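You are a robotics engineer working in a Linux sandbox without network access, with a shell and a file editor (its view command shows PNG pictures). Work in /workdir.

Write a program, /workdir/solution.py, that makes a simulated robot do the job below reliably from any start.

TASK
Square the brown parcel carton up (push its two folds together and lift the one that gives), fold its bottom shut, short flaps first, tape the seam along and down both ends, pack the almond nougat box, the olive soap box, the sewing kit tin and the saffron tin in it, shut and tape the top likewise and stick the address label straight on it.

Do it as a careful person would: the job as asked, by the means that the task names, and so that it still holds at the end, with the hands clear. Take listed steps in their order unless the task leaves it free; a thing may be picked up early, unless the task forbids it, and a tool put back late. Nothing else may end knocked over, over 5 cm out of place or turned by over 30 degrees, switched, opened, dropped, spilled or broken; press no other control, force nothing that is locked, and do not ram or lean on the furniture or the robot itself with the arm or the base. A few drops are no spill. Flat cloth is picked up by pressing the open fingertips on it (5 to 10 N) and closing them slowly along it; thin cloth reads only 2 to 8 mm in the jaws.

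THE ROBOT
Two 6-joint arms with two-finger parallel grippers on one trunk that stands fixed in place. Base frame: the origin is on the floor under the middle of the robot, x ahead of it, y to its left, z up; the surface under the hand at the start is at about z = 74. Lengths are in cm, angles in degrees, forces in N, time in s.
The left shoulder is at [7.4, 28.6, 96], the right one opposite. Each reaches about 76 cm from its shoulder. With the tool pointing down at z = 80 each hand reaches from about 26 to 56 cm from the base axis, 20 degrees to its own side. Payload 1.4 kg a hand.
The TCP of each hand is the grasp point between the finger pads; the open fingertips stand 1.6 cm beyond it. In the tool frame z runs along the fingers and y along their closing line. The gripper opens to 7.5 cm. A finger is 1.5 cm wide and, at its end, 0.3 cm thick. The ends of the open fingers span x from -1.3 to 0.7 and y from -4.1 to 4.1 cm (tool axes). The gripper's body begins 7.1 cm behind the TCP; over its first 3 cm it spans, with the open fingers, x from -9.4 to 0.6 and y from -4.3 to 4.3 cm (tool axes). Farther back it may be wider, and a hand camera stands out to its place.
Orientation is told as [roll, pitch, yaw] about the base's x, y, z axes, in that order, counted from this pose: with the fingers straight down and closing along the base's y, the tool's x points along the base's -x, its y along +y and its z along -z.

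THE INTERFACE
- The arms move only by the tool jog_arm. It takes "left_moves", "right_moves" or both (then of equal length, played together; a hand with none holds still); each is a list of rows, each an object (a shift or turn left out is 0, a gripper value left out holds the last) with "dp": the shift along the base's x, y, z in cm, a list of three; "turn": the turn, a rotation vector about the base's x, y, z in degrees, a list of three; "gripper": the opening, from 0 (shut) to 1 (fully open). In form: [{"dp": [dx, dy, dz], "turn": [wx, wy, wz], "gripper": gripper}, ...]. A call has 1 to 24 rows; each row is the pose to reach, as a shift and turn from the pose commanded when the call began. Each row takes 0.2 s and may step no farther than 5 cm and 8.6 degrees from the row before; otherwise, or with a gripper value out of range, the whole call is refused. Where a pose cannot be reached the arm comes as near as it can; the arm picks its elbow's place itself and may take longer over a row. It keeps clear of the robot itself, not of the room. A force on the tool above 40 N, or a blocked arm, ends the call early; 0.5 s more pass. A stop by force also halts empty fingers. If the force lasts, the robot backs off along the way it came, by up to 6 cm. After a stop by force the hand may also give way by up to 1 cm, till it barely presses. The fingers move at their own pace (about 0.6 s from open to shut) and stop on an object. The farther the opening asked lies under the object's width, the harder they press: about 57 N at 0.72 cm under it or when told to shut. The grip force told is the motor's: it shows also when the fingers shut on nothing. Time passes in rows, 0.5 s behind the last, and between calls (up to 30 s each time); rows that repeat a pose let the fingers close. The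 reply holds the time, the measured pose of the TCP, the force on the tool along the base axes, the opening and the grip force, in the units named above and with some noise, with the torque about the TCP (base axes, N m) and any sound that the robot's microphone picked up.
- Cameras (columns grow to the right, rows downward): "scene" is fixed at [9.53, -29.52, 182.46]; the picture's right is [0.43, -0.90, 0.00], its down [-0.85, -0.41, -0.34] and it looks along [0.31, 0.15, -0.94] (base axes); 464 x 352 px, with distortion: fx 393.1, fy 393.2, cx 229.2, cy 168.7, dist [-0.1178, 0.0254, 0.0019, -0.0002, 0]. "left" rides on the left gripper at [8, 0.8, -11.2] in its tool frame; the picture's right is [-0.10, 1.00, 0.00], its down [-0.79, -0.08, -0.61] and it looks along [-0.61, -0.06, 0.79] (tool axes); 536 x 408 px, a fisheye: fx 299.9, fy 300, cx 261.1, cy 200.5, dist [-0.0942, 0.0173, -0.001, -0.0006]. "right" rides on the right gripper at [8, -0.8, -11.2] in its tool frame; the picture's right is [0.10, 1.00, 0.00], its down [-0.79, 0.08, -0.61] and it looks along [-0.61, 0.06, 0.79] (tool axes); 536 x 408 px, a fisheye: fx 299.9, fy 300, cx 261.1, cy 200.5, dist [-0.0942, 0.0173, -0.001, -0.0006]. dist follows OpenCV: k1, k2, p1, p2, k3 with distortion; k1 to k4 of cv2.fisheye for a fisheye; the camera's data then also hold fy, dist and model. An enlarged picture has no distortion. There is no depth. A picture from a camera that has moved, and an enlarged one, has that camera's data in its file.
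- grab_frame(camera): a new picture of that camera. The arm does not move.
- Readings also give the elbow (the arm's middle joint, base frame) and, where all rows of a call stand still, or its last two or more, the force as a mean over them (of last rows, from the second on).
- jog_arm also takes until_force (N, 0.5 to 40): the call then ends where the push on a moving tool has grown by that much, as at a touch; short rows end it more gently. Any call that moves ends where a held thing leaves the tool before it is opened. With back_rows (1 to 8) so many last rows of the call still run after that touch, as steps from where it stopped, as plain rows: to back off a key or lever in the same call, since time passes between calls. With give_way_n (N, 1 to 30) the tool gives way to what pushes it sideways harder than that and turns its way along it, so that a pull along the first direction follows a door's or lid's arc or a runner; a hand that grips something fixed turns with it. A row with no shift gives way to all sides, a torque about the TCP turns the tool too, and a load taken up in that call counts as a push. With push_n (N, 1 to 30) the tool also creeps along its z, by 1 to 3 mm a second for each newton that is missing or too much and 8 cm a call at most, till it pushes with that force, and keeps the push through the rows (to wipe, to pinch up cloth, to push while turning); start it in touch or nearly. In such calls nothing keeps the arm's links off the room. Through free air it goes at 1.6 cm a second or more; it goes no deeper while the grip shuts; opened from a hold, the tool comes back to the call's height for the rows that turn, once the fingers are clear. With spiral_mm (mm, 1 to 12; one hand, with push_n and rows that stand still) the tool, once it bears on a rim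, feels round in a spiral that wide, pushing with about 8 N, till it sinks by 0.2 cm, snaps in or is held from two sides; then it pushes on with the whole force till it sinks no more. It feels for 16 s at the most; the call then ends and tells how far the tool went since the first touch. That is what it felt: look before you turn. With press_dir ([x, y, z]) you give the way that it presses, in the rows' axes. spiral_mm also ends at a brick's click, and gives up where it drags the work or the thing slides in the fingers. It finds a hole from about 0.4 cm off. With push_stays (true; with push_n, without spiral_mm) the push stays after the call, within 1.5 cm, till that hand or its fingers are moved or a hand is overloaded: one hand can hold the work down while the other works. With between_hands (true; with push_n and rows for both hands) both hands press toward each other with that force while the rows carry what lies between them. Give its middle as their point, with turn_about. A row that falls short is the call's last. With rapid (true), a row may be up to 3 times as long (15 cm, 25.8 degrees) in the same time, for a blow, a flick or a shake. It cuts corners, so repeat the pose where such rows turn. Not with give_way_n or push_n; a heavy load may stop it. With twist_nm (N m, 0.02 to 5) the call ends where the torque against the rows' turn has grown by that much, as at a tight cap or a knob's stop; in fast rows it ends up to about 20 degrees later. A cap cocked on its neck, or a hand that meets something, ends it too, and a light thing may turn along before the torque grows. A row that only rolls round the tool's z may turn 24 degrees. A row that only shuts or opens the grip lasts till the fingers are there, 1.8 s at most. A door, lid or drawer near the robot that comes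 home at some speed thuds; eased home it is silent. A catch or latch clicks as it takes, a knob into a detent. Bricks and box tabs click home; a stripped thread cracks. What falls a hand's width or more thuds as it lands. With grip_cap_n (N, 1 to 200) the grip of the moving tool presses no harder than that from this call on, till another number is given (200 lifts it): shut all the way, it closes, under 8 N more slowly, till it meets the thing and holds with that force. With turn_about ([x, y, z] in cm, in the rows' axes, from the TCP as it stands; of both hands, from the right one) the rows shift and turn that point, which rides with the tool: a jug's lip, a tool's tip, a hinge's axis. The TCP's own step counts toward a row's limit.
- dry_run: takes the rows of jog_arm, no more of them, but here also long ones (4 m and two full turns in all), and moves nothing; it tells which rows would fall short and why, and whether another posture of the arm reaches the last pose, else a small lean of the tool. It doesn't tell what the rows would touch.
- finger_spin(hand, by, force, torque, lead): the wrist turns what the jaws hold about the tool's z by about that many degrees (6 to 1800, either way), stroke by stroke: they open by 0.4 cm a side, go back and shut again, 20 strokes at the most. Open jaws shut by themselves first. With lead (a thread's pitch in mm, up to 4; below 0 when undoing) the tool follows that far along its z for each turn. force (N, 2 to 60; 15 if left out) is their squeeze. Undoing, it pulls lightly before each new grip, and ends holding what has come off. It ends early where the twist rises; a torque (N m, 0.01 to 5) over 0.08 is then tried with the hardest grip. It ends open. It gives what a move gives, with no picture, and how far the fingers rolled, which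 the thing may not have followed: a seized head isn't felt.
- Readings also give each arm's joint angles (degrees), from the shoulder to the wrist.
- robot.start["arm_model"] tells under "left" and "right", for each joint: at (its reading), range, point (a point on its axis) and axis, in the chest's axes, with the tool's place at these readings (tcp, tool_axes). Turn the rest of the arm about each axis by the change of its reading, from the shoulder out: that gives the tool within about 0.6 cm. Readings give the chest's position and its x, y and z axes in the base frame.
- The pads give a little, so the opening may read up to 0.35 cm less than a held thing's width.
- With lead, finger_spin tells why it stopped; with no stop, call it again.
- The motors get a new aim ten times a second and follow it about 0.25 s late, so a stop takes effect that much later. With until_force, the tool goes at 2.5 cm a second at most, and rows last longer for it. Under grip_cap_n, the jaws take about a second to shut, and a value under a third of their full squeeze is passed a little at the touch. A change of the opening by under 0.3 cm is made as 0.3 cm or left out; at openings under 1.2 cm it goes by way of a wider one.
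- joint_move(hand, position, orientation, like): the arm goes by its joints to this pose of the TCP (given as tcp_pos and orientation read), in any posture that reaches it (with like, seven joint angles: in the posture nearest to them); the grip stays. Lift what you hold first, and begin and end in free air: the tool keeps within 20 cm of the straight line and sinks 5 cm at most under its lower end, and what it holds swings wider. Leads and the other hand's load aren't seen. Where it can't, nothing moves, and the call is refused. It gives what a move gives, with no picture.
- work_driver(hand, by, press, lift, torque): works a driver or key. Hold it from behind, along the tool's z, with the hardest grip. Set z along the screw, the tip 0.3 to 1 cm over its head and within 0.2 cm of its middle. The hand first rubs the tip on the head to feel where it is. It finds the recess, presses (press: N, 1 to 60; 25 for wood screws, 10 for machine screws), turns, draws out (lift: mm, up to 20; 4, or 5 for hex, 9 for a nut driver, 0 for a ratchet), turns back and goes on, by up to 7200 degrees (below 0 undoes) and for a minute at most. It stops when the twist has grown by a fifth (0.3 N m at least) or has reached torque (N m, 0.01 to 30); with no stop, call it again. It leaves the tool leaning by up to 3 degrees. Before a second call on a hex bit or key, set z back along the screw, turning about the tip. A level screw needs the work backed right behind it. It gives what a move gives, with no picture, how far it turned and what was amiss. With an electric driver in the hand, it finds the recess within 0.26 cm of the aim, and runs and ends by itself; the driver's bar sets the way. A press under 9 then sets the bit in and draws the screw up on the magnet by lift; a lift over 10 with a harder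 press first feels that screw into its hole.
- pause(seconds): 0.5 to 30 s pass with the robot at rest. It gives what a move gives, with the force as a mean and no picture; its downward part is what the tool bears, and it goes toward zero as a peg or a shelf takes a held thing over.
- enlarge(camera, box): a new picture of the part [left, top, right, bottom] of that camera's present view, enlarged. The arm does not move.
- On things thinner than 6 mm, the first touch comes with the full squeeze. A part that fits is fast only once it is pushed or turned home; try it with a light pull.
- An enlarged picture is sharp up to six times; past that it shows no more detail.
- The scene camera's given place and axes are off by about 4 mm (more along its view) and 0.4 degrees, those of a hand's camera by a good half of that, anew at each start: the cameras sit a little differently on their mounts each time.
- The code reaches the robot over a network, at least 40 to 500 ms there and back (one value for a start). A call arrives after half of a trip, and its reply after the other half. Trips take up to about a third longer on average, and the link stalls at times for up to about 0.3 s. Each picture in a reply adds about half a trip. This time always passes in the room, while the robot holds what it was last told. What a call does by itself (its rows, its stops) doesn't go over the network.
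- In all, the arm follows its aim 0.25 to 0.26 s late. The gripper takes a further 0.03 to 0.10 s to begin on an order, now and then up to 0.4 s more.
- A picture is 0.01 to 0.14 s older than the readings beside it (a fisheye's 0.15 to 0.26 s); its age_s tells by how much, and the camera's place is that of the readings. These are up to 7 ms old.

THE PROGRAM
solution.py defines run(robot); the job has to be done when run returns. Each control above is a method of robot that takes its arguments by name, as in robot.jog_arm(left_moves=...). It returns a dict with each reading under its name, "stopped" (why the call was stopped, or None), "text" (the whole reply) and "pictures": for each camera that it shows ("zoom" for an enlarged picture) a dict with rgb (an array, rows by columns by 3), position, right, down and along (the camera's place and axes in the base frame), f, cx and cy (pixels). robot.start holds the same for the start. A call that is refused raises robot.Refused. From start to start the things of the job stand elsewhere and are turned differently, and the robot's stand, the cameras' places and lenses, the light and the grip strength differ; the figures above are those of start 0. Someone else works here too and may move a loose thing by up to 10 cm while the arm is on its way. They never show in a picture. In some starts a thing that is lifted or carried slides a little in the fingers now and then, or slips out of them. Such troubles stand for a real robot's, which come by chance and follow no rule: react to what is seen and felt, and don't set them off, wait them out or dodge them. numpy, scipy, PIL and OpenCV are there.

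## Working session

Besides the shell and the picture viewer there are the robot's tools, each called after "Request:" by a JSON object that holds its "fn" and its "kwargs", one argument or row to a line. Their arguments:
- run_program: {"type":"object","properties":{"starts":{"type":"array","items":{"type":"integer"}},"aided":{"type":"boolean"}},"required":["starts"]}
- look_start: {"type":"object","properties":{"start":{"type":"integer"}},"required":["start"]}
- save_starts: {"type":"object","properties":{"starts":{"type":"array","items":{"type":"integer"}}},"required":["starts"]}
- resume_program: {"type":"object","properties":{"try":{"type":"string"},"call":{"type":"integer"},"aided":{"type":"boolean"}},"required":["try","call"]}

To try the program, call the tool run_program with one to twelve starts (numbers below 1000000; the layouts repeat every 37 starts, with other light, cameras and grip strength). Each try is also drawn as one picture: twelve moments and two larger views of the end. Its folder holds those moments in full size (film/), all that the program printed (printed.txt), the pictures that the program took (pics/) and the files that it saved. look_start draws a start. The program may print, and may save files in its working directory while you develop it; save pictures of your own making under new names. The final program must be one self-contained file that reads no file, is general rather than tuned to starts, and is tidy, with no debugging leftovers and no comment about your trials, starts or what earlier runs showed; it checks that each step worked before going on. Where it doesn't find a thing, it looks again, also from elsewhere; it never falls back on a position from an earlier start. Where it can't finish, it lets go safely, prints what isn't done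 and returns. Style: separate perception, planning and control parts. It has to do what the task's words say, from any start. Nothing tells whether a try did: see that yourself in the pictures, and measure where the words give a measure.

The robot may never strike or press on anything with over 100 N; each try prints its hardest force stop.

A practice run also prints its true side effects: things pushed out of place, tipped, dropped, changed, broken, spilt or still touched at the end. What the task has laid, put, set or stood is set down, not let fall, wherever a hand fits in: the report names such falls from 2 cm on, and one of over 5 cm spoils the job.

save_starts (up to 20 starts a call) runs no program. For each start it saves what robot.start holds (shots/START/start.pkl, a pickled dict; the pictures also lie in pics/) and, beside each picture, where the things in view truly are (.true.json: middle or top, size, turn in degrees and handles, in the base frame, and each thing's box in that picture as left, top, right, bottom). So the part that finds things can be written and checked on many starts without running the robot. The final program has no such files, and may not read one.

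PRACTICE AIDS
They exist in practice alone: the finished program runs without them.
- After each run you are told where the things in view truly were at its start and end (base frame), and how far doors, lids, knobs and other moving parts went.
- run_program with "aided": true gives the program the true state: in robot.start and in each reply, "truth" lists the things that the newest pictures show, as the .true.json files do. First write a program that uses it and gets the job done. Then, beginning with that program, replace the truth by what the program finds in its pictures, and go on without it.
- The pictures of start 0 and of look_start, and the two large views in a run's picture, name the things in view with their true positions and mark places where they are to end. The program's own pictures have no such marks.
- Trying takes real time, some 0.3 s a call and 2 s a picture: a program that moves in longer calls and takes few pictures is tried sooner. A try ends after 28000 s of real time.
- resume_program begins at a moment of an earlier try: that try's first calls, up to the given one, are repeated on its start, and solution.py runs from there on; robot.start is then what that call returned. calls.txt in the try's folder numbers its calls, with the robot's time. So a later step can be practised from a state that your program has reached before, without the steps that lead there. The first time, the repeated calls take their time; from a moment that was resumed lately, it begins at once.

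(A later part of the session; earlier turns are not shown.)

```bash
cd /workdir; cat prog/c_see.py prog/d_plan.py
```

```text
# ======================================================================================
# Perception
# ======================================================================================

class Camera:
    """A picture with its camera model."""

    def __init__(self, data):
        self.rgb = np.asarray(data["rgb"], np.uint8)
        self.T = pose(data["position"], Rotation.from_matrix(
            np.column_stack([data["right"], data["down"], data["along"]])).as_matrix())
        self.f = vec(data["f"], data.get("fy", data["f"]))
        self.c = vec(data["cx"], data["cy"])
        self.dist = np.array(data.get("dist", [0.0] * 5), float)
        self.fisheye = data.get("model") == "fisheye"
        self.hidden, self.grey = np.zeros(self.rgb.shape[:2], np.uint8), np.zeros(2)

    def project(self, points):
        p = apply(inv(self.T), points)
        k = self.dist
        if self.fisheye:
            r = np.maximum(np.hypot(p[..., 0], p[..., 1]), 1e-9)
            t = np.minimum(np.arctan2(r, p[..., 2]), 1.6)
            t2 = t * t
            xy = p[..., :2] * (t * (1 + t2 * (k[0] + t2 * (k[1] + t2 * (k[2] + t2 * k[3])))) / r)[..., None]
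        else:
            z = np.maximum(p[..., 2], 1e-3)
            x, y = p[..., 0] / z, p[..., 1] / z
            r2 = np.minimum(x * x + y * y, 1.5)
            s = 1 + r2 * (k[0] + r2 * (k[1] + r2 * k[4]))
            xy = np.stack([x * s + 2 * k[2] * x * y + k[3] * (r2 + 2 * x * x),
                           y * s + k[2] * (r2 + 2 * y * y) + 2 * k[3] * x * y], -1)
        return xy * self.f + self.c

    def rays(self, pixels):
        pixels = np.asarray(pixels, float)
        xy = (pixels - self.c) / self.f
        k = self.dist
        if self.fisheye:
            r = np.maximum(np.linalg.norm(xy, axis=-1), 1e-9)
            t = r.copy()
            for _ in range(12):
                t2 = t * t
                t = np.minimum(r / (1 + t2 * (k[0] + t2 * (k[1] + t2 * (k[2] + t2 * k[3])))), 1.6)
            d = np.concatenate([xy * (np.sin(t) / r)[..., None], np.cos(t)[..., None]], -1)
        else:
            K = np.eye(3)
            xy = cv2.undistortPoints(xy.reshape(-1, 1, 2), K, k).reshape(xy.shape)
            d = np.concatenate([xy, np.ones_like(xy[..., :1])], -1)
            d /= np.linalg.norm(d, axis=-1, keepdims=True)
        return d @ self.T[:3, :3].T

    def on_plane(self, pixels, z):
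        d = self.rays(pixels)
        return self.T[:3, 3] + d * ((z - self.T[2, 3]) / np.minimum(d[..., 2], -1e-3))[..., None]

    def hide(self, limbs):
        """Mark the part of the picture that these limbs, each a set of balls, cover."""
        for balls in limbs:
            points = (balls[:, None, :3] + (balls[:, 3, None, None] + 0.4) * AROUND).reshape(-1, 3)
            local = apply(inv(self.T), points)
            ahead = points[local[:, 2] > 0.2 * np.linalg.norm(local, axis=1)]
            if len(ahead) > 2:
                cv2.fillConvexPoly(self.hidden, cv2.convexHull(np.round(self.project(ahead)).astype(np.int32)), 1)


AROUND = np.array([unit(way) for way in itertools.product((-1, 0, 1), repeat=3) if any(way)])


def tint(rgb):
    """Log ratios of red and of blue to green: the same in light and shade."""
    logs = np.log(np.asarray(rgb, np.float32) + 4)
    return logs[..., ::2] - logs[..., 1:2]


# Tints, counted from that of grey
PALETTE = dict(table=[(-0.18, -0.10)], grey=[(0, 0)], card=[(0.20, -0.30)], orange=[(0.38, -0.70)],
               red=[(0.72, -0.07), (0.4, 0.0)], yellow=[(0.10, -0.85), (0.02, -0.42)], green=[(-0.44, -0.48)],
               blue=[(-0.42, 0.42), (-0.22, 0.24)])


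def grey_of(camera):
    """The tint that grey has in this camera, from the commonest greenish tint where the table is."""
    height, width = camera.rgb.shape[:2]
    pixels = np.stack(np.meshgrid(np.arange(0, width, 2), np.arange(0, height, 2)), -1)
    x, y, _ = np.moveaxis(camera.on_plane(pixels, TABLE), -1, 0)
    rgb = cv2.blur(camera.rgb, (3, 3))[::2, ::2]
    tints = tint(rgb)[(rgb[..., 1] > 35) & (x > 22) & (x < 70) & (y > -70) & (y < 50)]
    counts, *edges = np.histogram2d(*tints[tints.sum(axis=1) < -0.16].T, bins=60, range=[(-0.9, 0.3), (-0.8, 0.4)])
    peak = np.unravel_index(np.argmax(ndimage.gaussian_filter(counts, 1.5)), counts.shape)
    return vec(edges[0][peak[0]], edges[1][peak[1]]) + 0.01 - PALETTE["table"][0]


class Plan:
    """A picture redrawn as a map of a plane, and read as colours and edges. Hidden parts count for nothing.

    The map reaches so far to each side of the frame's origin; its rows run along x, its columns along y."""

    def __init__(self, camera, frame, half, cell):
        self.into, self.cell, self.low = inv(frame), cell, -np.broadcast_to(half, 2)
        self.eye = camera.T[:3, 3]
        grid = np.meshgrid(*(np.arange(low, -low, cell) for low in self.low), [0], indexing="ij")
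        self.points = apply(frame, np.concatenate(grid, -1))
        uv = camera.project(self.points).astype(np.float32)
        pixels = np.linalg.norm(np.diff(camera.project(apply(frame, cell * np.array([EX, 0 * EX, EY]))), axis=0), axis=1).min()
        source = cv2.GaussianBlur(camera.rgb.astype(np.float32), (0, 0), np.clip(0.4 * pixels, 0.6, 3))
        rgb = cv2.remap(source, uv, None, cv2.INTER_LINEAR, borderMode=cv2.BORDER_REPLICATE)
        self.seen = cv2.remap(1 - camera.hidden, uv, None, cv2.INTER_NEAREST) > 0
        self.light = rgb.mean(axis=-1)
        self.tints = tints = tint(rgb) - camera.grey
        self.sure = (self.seen * np.clip((self.light - 8) / 18, 0, 1)).astype(np.float32)
        nearness = np.float32([-40 * np.min([((tints - shade) ** 2).sum(axis=-1) for shade in shades], axis=0)
                               for shades in PALETTE.values()])
        shares = np.exp(nearness - nearness.max(axis=0))
        self.colours = dict(zip(PALETTE, shares / shares.sum(axis=0)))
        layers = np.dstack([np.log(self.light + 12), tints * self.sure[..., None]])
        self.edges = [((np.tanh(np.linalg.norm(np.diff(layers, axis=axis), axis=-1) / 0.07) - 0.35) * seen).astype(np.float32)
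                      for axis, seen in enumerate((self.seen[1:], self.seen[:, 1:]))]

    def evidence(self, **worth):
        """For each cell, how well it suits a thing to which colours are worth so much; others are worth -1."""
        return self.sure * sum(worth.get(name, -1.0) * share for name, share in self.colours.items())

    def cells(self, points):
        eye = apply(self.into, self.eye)
        rays = apply(self.into, points) - eye
        return (eye[:2] + rays[..., :2] / np.maximum(-rays[..., 2:] / eye[2], 0.05) - self.low) / self.cell

    def draw(self, parts):
        """A map of the numbers, from 1 on, of these convex parts. Nearer and higher ones lie on top."""
        drawn, middles = np.zeros(self.light.shape, np.uint8), parts.mean(axis=1)
        corners = np.round(16 * self.cells(parts)[..., ::-1]).astype(np.int32)
        for k in np.argsort(self.into[2, 2] * middles[:, 2] - np.linalg.norm(middles - self.eye, axis=1)):
            cv2.fillConvexPoly(drawn, cv2.convexHull(corners[k]), int(k) + 1, shift=4)
        return drawn

    def score(self, parts, evidence, sharpness):
        """The evidence (square cm) that these parts cover, and so much more for each cm of edge that they meet."""
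        drawn = self.draw(parts)
        area = sum(float(np.vdot(each, (drawn == k + 1 if len(evidence) > 1 else drawn > 0).astype(np.float32)))
                   for k, each in enumerate(evidence)) * self.cell ** 2
        borders = (drawn[1:] != drawn[:-1], drawn[:, 1:] != drawn[:, :-1]) if sharpness else ()
        return area + sharpness * self.cell * sum(float(edges[border].sum()) for edges, border in zip(self.edges, borders))

    def best_shift(self, parts, evidence, cost):
        """The shift of these parts that best sets evidence off from its surroundings, at this cost a cm, and its score."""
        inside, rim = (self.draw(parts) > 0).astype(np.uint8), max(2, round(1.2 / self.cell))
        around = cv2.dilate(inside, np.ones((3, 3)), iterations=rim)
        left, top, width, height = cv2.boundingRect(around)
        if not width:
            return np.zeros(2), -np.inf
        stamp = (1.6 * inside - 0.6 * around)[top:top + height, left:left + width] * self.cell ** 2
        scores = cv2.filter2D(evidence - 0.5 * ~self.seen + 0.5, -1, stamp, anchor=(width // 2, height // 2),
                              borderType=cv2.BORDER_CONSTANT)
        shifts = (self.points - self.points[top + height // 2, left + width // 2])[..., :2]
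        scores = scores - cost * np.linalg.norm(shifts, axis=-1)
        best = np.unravel_index(np.argmax(scores), scores.shape)
        return shifts[best], scores[best]

    def match(self, parts, evidence):
        """How much of these parts is in sight, and how well that much stands out (1: fully)."""
        inside = (self.draw(parts) > 0).astype(np.uint8)
        rim = cv2.dilate(inside, np.ones((3, 3)), iterations=round(1.2 / self.cell)) - inside
        inner, outer = (np.vdot(evidence, mask) / max(np.vdot(self.sure, mask), 1) for mask in (inside, rim))
        return np.vdot(self.sure, inside) / max(inside.sum(), 1), (inner - outer) / 2


def climb(score, values, steps, rounds):
    """The values near these that score best. The steps, tried singly and in pairs, are halved in each round."""
    values, best = vec(*values), score(vec(*values))
    single = [move for move in np.diag(vec(*steps)) if move.any()]
    pairs = [a + sign * b for a, b in itertools.combinations(single[:4], 2) for sign in (1, -1)]
    for scale in 0.5 ** np.arange(rounds):
        for sweep in range(8):
            before = best
            for move, sign in itertools.product(single + pairs, (scale, -scale)):
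                while (trial := score(values + sign * move)) > best:
                    values, best = values + sign * move, trial
            if best == before:
                break
    return values


def locate(plan, shape, values, turns, evidence, cost):
    """The values (x, y, yaw, ...) anywhere on a level map at which a shape stands out best."""
    found = []
    for turn in turns:
        turned = values + np.eye(len(values))[2] * turn
        shift, score = plan.best_shift(shape(turned), evidence, cost)
        turned[:2] += shift
        found.append((score - cost * abs(turn) / 8, turned))
    return max(found, key=lambda each: each[0])[1]


def plan_around(camera, parts, z, cell, spare=3.0):
    """A level map at height z that just holds these parts."""
    points = camera.T[:3, 3] + (rays := parts.reshape(-1, 3) - camera.T[:3, 3]) * (z - camera.T[2, 3]) / np.minimum(rays[:, 2:], -1)
    low, high = points[:, :2].min(axis=0), points[:, :2].max(axis=0)
    return Plan(camera, pose((*(low + high) / 2, z)), np.minimum((high - low) / 2 + spare, 45), cell)


# --------------------------------------------------------------------------------------
# Things on the table
# --------------------------------------------------------------------------------------

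CORNERS = np.array([(-1.0, -1), (-1, 1), (1, 1), (1, -1)])


def rectangle(width, length, z=0.0):
    return np.column_stack([CORNERS * (width / 2, length / 2), np.full(4, z)])


def box_faces(width, length, height):
    top, bottom = rectangle(width, length, height / 2), rectangle(width, length, -height / 2)
    return np.array([top] + [(top[k - 1], top[k], bottom[k], bottom[k - 1]) for k in range(4)])


def prism(outline, low, high):
    return np.resize([(x, y, z) for x, y, *_ in outline for z in (low, high)], (48, 3))


def disc(middle, radius):
    return [middle + radius * heading(angle) for angle in range(0, 360, 15)]


GUN_PARTS = np.array([prism(HANDLE + rectangle(12.8, HANDLE_WIDTH), -1.5, 1.5), prism(disc(ROLL, 5.4), -2.4, 2.4)])
CARD_COLOURS = dict(card=1.0, orange=0.0, yellow=0.7, grey=-0.6)

# Each thing's parts, the height of its middle, what the colours are worth to it, and how far it may be turned
LOOKS = {"flat": (rectangle(WALL + 2 * FLAP, FLAT, 0.6)[None], 0.0, CARD_COLOURS, 48),
         "gun": (GUN_PARTS, GUN_HEIGHT / 2, dict(red=1.5, orange=1.0, yellow=0.0, card=-0.5), 36),
         "handle": (GUN_PARTS[:1], GUN_HEIGHT / 2, dict(red=1.0), 36),
         "label": (rectangle(*LABEL)[None], FEEDER_HEIGHT, dict(grey=1.0, blue=0.0), 48),
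         **{name: (box_faces(*GOODS[name]), GOODS[name][2] / 2, {"grey": 0.1, "card": -0.5, "orange": -0.5, colour: 1.5}, 90)
            for name, colour in ((NOUGAT, "yellow"), (SOAP, "green"), (SEWING, "blue"), (SAFFRON, "red"))}}


def thing_evidence(plan, name):
    """The label is white on a dark feeder, and the goods are printed in bright colours."""
    evidence = plan.evidence(**LOOKS[name][2])
    if name not in (*GOODS, "label"):
        return evidence
    bare = plan.seen & (plan.colours["table"] > 0.7)
    bright = np.log((plan.light + 1) / (np.percentile(plan.light[bare], 35) if bare.sum() > 30 else 80))
    if name == "label":
        return plan.seen * np.minimum(evidence + 1 - plan.sure, np.clip(4 * bright, -1, 1)).astype(np.float32)
    return (evidence * np.where(evidence > 0, np.clip(2.5 * bright + 1.6, 0, 1), 1)).astype(np.float32)


def seek_thing(camera, name, near, reach, cost=0.0):
    """The likeliest pose of a thing within this reach (along x, along y) of a pose."""
    parts, height, _, turned = LOOKS[name]
    plan = Plan(camera, pose((*near[:2, 3], TABLE + max(height, 0.6))), vec(*reach) + np.abs(parts).max(), 0.6 if name == "flat" else 0.3)
    yaw = yaw_of(near[:3, 0])
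    turns = [turn for turn in range(-90, 91, 6) if name in GOODS or abs(yaw + turn) <= turned]
    x, y, yaw = locate(plan, lambda v: apply(level(*v[:2], TABLE + height, v[2]), parts), vec(*near[:2, 3], yaw), turns,
                       thing_evidence(plan, name), cost)
    return level(x, y, TABLE + height, yaw)


def fit_thing(camera, name, near, focus=None):
    """The exact pose of a thing that lies near this one, the share of it in sight, and how well that stands out.

    With a focus, a point of the thing, only the part around that point counts."""
    parts, pivot = apply(near, LOOKS[name][0]), near[:3, 3] if focus is None else apply(near, focus)
    top, cell = parts[..., 2].max(), 0.16 if name in ("flat", "gun") else 0.08
    plan = plan_around(camera, parts, top, cell) if focus is None else Plan(camera, pose((*pivot[:2], top)), 6, 0.08)
    evidence = thing_evidence(plan, name)

    def motion(values):
        return shifted(turn_about(pivot, EZ, values[2]), (*values[:2], 0))

    moved = motion(climb(lambda values: plan.score(apply(motion(values), parts), [evidence], 0.25), (0, 0, 0), (0.6, 0.6, 3), 4))
    return moved @ near, *plan.match(apply(moved, parts), evidence)


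def steepest(plan, axis, width):
    """The point along an axis of a map beyond which it is most greener than before, over this width."""
    greenness = np.clip(plan.tints @ unit(PALETTE["table"][0]), 0, 0.2)
    counts = plan.sure * (plan.colours["table"] + plan.colours["grey"])
    window = np.ones(round(width / plan.cell))
    means = (np.convolve((greenness * counts).sum(axis=1 - axis), window, "valid") + 0.1 * len(window)) \
        / (np.convolve(counts.sum(axis=1 - axis), window, "valid") + len(window))
    return np.moveaxis(plan.points, axis, 0)[np.argmax(means[len(window):] - means[:-len(window)]) + len(window), 0]


def find_bounds(camera, beside):
    """The table's near edge (x), and the foot (x) and left end (y) of the leaflet that stands right of this y."""
    plan = Plan(camera, pose((29, -30, TABLE)), (13, 60), 0.3)
    bare = plan.evidence(table=1.0, card=0.0, red=0.0, orange=0.0).sum(axis=1) + 2
    near = plan.points[np.argmin(np.cumsum(bare)), 0, 0]
    foot = steepest(Plan(camera, level(near + 43, beside - 26, TABLE, 180), (14, 10), 0.3), 0, 3)[0]
    board = pose((foot, beside - 7, TABLE), rot(EY, LEAFLET_LEAN - 90)) @ pose((3.5, 0, 0))
    return near, foot, steepest(Plan(camera, board, (2.5, 24), 0.3), 1, 5)[1]


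# --------------------------------------------------------------------------------------
# The carton
# --------------------------------------------------------------------------------------

def carton_faces(values, tilt, lower):
    """Walls and flaps for the values (x, y, yaw, the tube's skew, the angles of the four upper flaps)."""
    faces = []
    for (out, across), angle in zip(SIDES.values(), values[4:]):
        crease = out * across / 2 + np.outer((-1, 1), (-out[1], out[0], 0)) * (LONG + SHORT - across) / 2
        top, bottom = (crease + end * (WALL / 2 + CARD * abs(out[0])) * EZ for end in (1, -1))
        tip, foot = top + FLAP * (EZ * cosd(angle) - out * sind(angle)), bottom - FLAP * (EZ * cosd(lower) + out * sind(lower))
        faces += [(*top, *tip), (*top, *bottom), (*bottom, *foot)] if lower else [(*top, *tip), (*top, *foot)]
    shear = np.array([(cosd(values[3]), -sind(values[3]), 0), (0, 1, 0), (0, 0, 1)])
    return apply(Carton((*values[:3], tilt), 0, lower).T, np.array(faces) @ shear)


def find_carton(camera, carton, loose=()):
    """The carton as this camera shows it, the share of it in sight, and how well that stands out.

    The loose flaps may stand at any angle, the others near the angles that they are thought to have."""
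    tilt, z = carton.place[3], carton.T[2, 3]
    expected = vec(*carton.place[:3], 0, *carton.upper.values())
    costs = vec(0, 0, 0, 0.4, *(0.02 if side in loose else 0.3 for side in SIDES))

    def shape(values):
        return carton_faces(values, tilt, carton.lower)

    def scoring(plan, sharpness):
        evidence = [plan.evidence(**CARD_COLOURS)]
        return lambda values: plan.score(shape(values), evidence, sharpness) - costs @ np.abs(values - expected)

    plan = Plan(camera, pose(carton.T[:3, 3]), 45, 0.8)
    values = locate(plan, shape, expected, range(-84, 85, 7), plan.evidence(**CARD_COLOURS), 3.0)
    skewing = 0.0 if carton.lower else 2.0
    values = climb(scoring(plan, 0), values, (1, 1, 3, 2 * skewing, 0, 0, 0, 0), 2)
    plan = plan_around(camera, shape(values), z, 0.2, 5)
    score = scoring(plan, 0.7)
    values = climb(score, values, (0.5, 0.5, 1.5, skewing, 6, 6, 6, 6), 2)
    for k in (4 + list(SIDES).index(side) for side in loose):
        values = max((np.r_[values[:k], angle, values[k + 1:]] for angle in (values[k], *range(-8, 111, 4))), key=score)
    values = climb(score, values, (0.4, 0.4, 1.2, skewing, 4, 4, 4, 4), 3)
    found = Carton((*values[:3], tilt), dict(zip(SIDES, np.round(values[4:]).astype(int))), carton.lower, values[3])
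    return found, *plan.match(shape(values), plan.evidence(**CARD_COLOURS))


# ======================================================================================
# Planning: the robot is a set of balls, the room a set of blocks
# ======================================================================================

FINGER_END = np.array([(x, y, 1.6) for x in (-1.3, 0.7) for y in (-0.3, 0.3)])
FINGER = ((1.6, -1.3, 0.2), (0.0, -1.8, 0.6), (-1.5, -2.5, 1.2), (-3.5, -4.5, 1.8), (-5.5, -7.3, 2.4))  # z, x, thickness
HAND_BODY = np.array(
    [(x, y, -8.6, 1.5) for x in (-7.9, -4.4, -0.9) for y in (-2.8, 0, 2.8)]
    + [(x, y, -7.2, 0.1) for x in (-9.3, -7, -4.4, -2, 0.5) for y in (-4.2, 4.2)]
    + [(-9.3, y, -7.2, 0.1) for y in (-2, 0, 2)]
    + [(-4.4, 0, -12.5, 3.7), (-4.4, 0, -16.6, 3.7), (1, 0, -12, 1.7), (4, 0, -12, 1.5), (8, 0, -11.7, 2.0)])
WRIST_BODY = np.array([(7.4, 0, 6.5, 3.0), (0, 0, 0, 3.7)] + [(9.8, y, z, 0.5) for y in (-2.4, 2.4) for z in (6.5, 9)])
UPPER_ARM_BODY = np.array([(0, 0, z, 4.2) for z in (0, 7, 14, 20, 26.4)])
FOREARM_BODY = np.array([(x, 0, 6, 3.7) for x in (3, 7, 11, 15, 20, 24.5)])


def finger_balls(opening, tips):
    return np.array([(x, side * (opening / 2 + thick), z, 0.1) for z, back, thick in FINGER[0 if tips else 2:]
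                     for x in (0.6, back / 2, back) for side in (-1, 1)])


class Body:
    """One arm with its hand at some opening, and whatever it holds (balls in the tool frame)."""

    def __init__(self, hand, opening=0.0, held=None, tips=True):
        self.hand = hand
        self.tool = np.vstack([finger_balls(opening, tips), HAND_BODY] + ([] if held is None else [held]))

    def at_joints(self, q):
        _, shoulder, elbow, pitch, _, tcp = arm_frames(self.hand, q)
        return np.vstack([placed(tcp, self.tool), placed(pitch, WRIST_BODY), placed(elbow, FOREARM_BODY),
                          placed(shoulder, UPPER_ARM_BODY)])

    def at(self, T):
        return self.at_joints(joints_for(self.hand, T)[0])


def limbs(hand, T, opening):
    """The parts of an arm, each as balls whose hull covers it in a picture."""
    _, shoulder, elbow, pitch, _, _ = arm_frames(hand, joints_for(hand, T)[0])
    fingers = finger_balls(opening, True)
    return ([placed(T, part) for part in (fingers[::2], fingers[1::2], HAND_BODY[:-4], HAND_BODY[-5:-3], HAND_BODY[-3:])]
            + [placed(pitch, WRIST_BODY), placed(elbow, FOREARM_BODY), placed(shoulder, UPPER_ARM_BODY)])


TRUNK = [np.array([(x, y, 84, 0) for x in (-10, 15.5) for y in (-48, 48)]), np.array([(-8, 0, 86, 4), (-8, 0, 150, 4)])]


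class Obstacles:
    """Blocks, and the balls of the other arm, to keep clear of."""

    def __init__(self, blocks, balls=None):
        self.middles = np.array([T[:3, 3] for T, _ in blocks])
        self.axes = np.array([T[:3, :3] for T, _ in blocks])
        self.halves = np.array([half for _, half in blocks])
        self.balls = balls

    def gap(self, balls):
        d = np.abs((balls[None, :, :3] - self.middles[:, None]) @ self.axes) - self.halves[:, None]
        least = (np.linalg.norm(np.maximum(d, 0), axis=2) + np.minimum(d.max(axis=2), 0) - balls[:, 3]).min()
        return least if self.balls is None else min(least, arms_gap(balls, self.balls))


def arms_gap(A, B):
    return (cdist(A[:, :3], B[:, :3]) - A[:, 3:] - B[:, 3]).min() - 1.0


def margin(body, stroke, enough=-99.0):
    """The least room (cm) that a stroke of (pose, obstacles) leaves to them and to the arm's limits."""
    solved = [joints_for(body.hand, T) for T, _ in stroke]
    least = min(spare for _, spare in solved) / 4
    for (q, _), (_, obstacles) in zip(solved, stroke):
        if least < enough:
            break
        least = min(least, obstacles.gap(body.at_joints(q)))
    return least


def best_of(body, options, stroke, ample=1.5):
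    """Of (cost, choice) options the choice whose stroke leaves most room for the least cost, and that room."""
    score, found = -99.0, (None, -99.0)
    for cost, choice in sorted(options, key=lambda option: option[0]):
        if ample - cost <= score:
            break
        room = margin(body, stroke(choice), score + cost)
        if min(room, ample) - cost > score:
            score, found = min(room, ample) - cost, (choice, room)
    return found


def touching(point, R, push):
    """TCP pose with the foremost corner of the shut fingertips, along push, at this point."""
    ahead = FINGER_END @ (R.T @ np.asarray(push, float))
    weight = np.exp(6 * (ahead - ahead.max()) / np.linalg.norm(push))
    return pose(np.asarray(point, float) - R @ (weight @ FINGER_END / weight.sum()), R)


def tip_at(point, R):
    return pose(np.asarray(point, float) - R @ FINGER_END.mean(axis=0), R)


def pushing(hand, point, R, push, force):
    """Command that has the shut fingertips push along push with this force at this point."""
    return pressing(hand, touching(point, R, push), force * unit(push), point)


def joint_line(qa, qb, every):
    n = max(1, math.ceil(np.abs((qb - qa) * vec(1.6, 1.5, 1.2, 1, 1, 0.8)).max() / every))
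    return [qa + (qb - qa) * k / n for k in range(1, n + 1)]


def rest_pose(hand):
    """Folded up, where the arm hides little of the table."""
    return pose((24, 29, 108), down(0, 30)) if hand == "left" else pose((18, -50, 106), down(-55, 30))


def plan_rest(room, hand, eye):
    """Where an arm hides least of the work from a camera at this place."""
    sights = np.array([(x, y, z) for x in range(26, 63, 6) for y in range(-48, 53, 5) for z in (TABLE, TABLE + 15)])
    worth = np.where(np.hypot(sights[:, 0] - 42, sights[:, 1] - 2) < 21, 1.0, 0.15 * (sights[:, 2] == TABLE))
    lines = (sights - eye) / np.linalg.norm(sights - eye, axis=1, keepdims=True)
    body, obstacles, side = Body(hand, 7.5), Obstacles(room.blocks()), -MIRROR[hand]

    def cost(T):
        (q, spare), balls = joints_for(hand, T), body.at(T)
        offsets = balls[:, :3] - eye
        hidden = ((offsets ** 2).sum(axis=1) - (lines @ offsets.T) ** 2 < (balls[:, 3] + 1.5) ** 2).any(axis=1)
        cramped = spare < 10 or obstacles.gap(balls[:-len(UPPER_ARM_BODY)]) < 4 or side * T[1, 3] < 22
        return worth @ hidden + np.abs(q - usual).sum() / 40 + 1000 * cramped

    usual = joints_for(hand, rest_pose(hand))[0]
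    return min([rest_pose(hand)] + [pose(vec(*ARM_FOOT[hand][:2], z) + radius * heading(side * turn), down(side * turn, lean))
                                    for turn in range(-20, 126, 18) for radius in (18, 26, 36, 46)
                                    for z in (98, 106, 120, 134) for lean in (0, 30, 70)], key=cost)


def within_reach(hand, T, spare=0.5):
    """A pose near this one, rather turned than shifted, that keeps the joints this far within their limits."""
    if reach(hand, T) > 0.6 * spare:
        return T
    nears = [T]
    for _ in range(8):
        q = joints_for(hand, pose(T[:3, 3], nears[-1][:3, :3]))[0]
        nears.append(arm_frames(hand, np.clip(q, JOINT_LOW + spare, JOINT_HIGH - spare))[-1])
    return min(nears[1:], key=lambda near: np.dot(apart(near, T), (1, 0.12)))


def route(body, A, B, obstacles):
    """Joint way points from A to B through free air, and the room by which the way falls short."""
    hand = body.hand
    poses = [A, B]
    for T in (A, B):
        back = T @ pose((0, 0, -7))
        poses += [within_reach(hand, each, 5) for each in (back, shifted(back, 10 * EZ), *(shifted(T, up * EZ) for up in (6, 13, 22)))]
    side = -MIRROR[hand]
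    poses += [rest_pose(hand)] + [pose((x, side * y, z), down(side * (y - 30), lean))
                                  for x, y, z, lean in ((36, 28, 100, 10), (38, 26, 112, 55), (42, 8, 112, 55))]
    solved = [joints_for(hand, T) for T in poses]
    nodes = [np.clip(q, JOINT_LOW, JOINT_HIGH) for k, (q, spare) in enumerate(solved) if k < 2 or spare > 1]
    ends = [(T[:3, 3], obstacles.gap(body.at_joints(q))) for T, q in zip((A, B), nodes)]

    def lack(qa, qb):
        worst = 0.0
        for q in joint_line(qa, qb, 4.0):
            tcp = arm_frames(hand, q)[-1][:3, 3]
            wanted = min([3.5] + [gap - 0.4 + 0.12 * np.linalg.norm(tcp - p) for p, gap in ends])
            worst = max(worst, wanted - obstacles.gap(body.at_joints(q)))
        return worst

    lacks = {}
    costs = np.array([[np.abs(qa - qb).max() + 0.3 * np.abs(qa - qb).sum() + 5 for qb in nodes] for qa in nodes])
    while True:
        before = dijkstra(costs, indices=0, return_predecessors=True)[1]
        way = [1]
        while way[0] != 0:
            way.insert(0, before[way[0]])
        edges = list(zip(way, way[1:]))
        unknown = [edge for edge in edges if edge not in lacks]
        if not unknown:
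            return [nodes[k] for k in way], max(lacks[edge] for edge in edges)
        for i, j in unknown:
            lacks[i, j] = lacks[j, i] = lack(nodes[i], nodes[j])
            costs[i, j] = costs[j, i] = costs[i, j] + 400 * lacks[i, j] + 1000 * (lacks[i, j] > 1)
```

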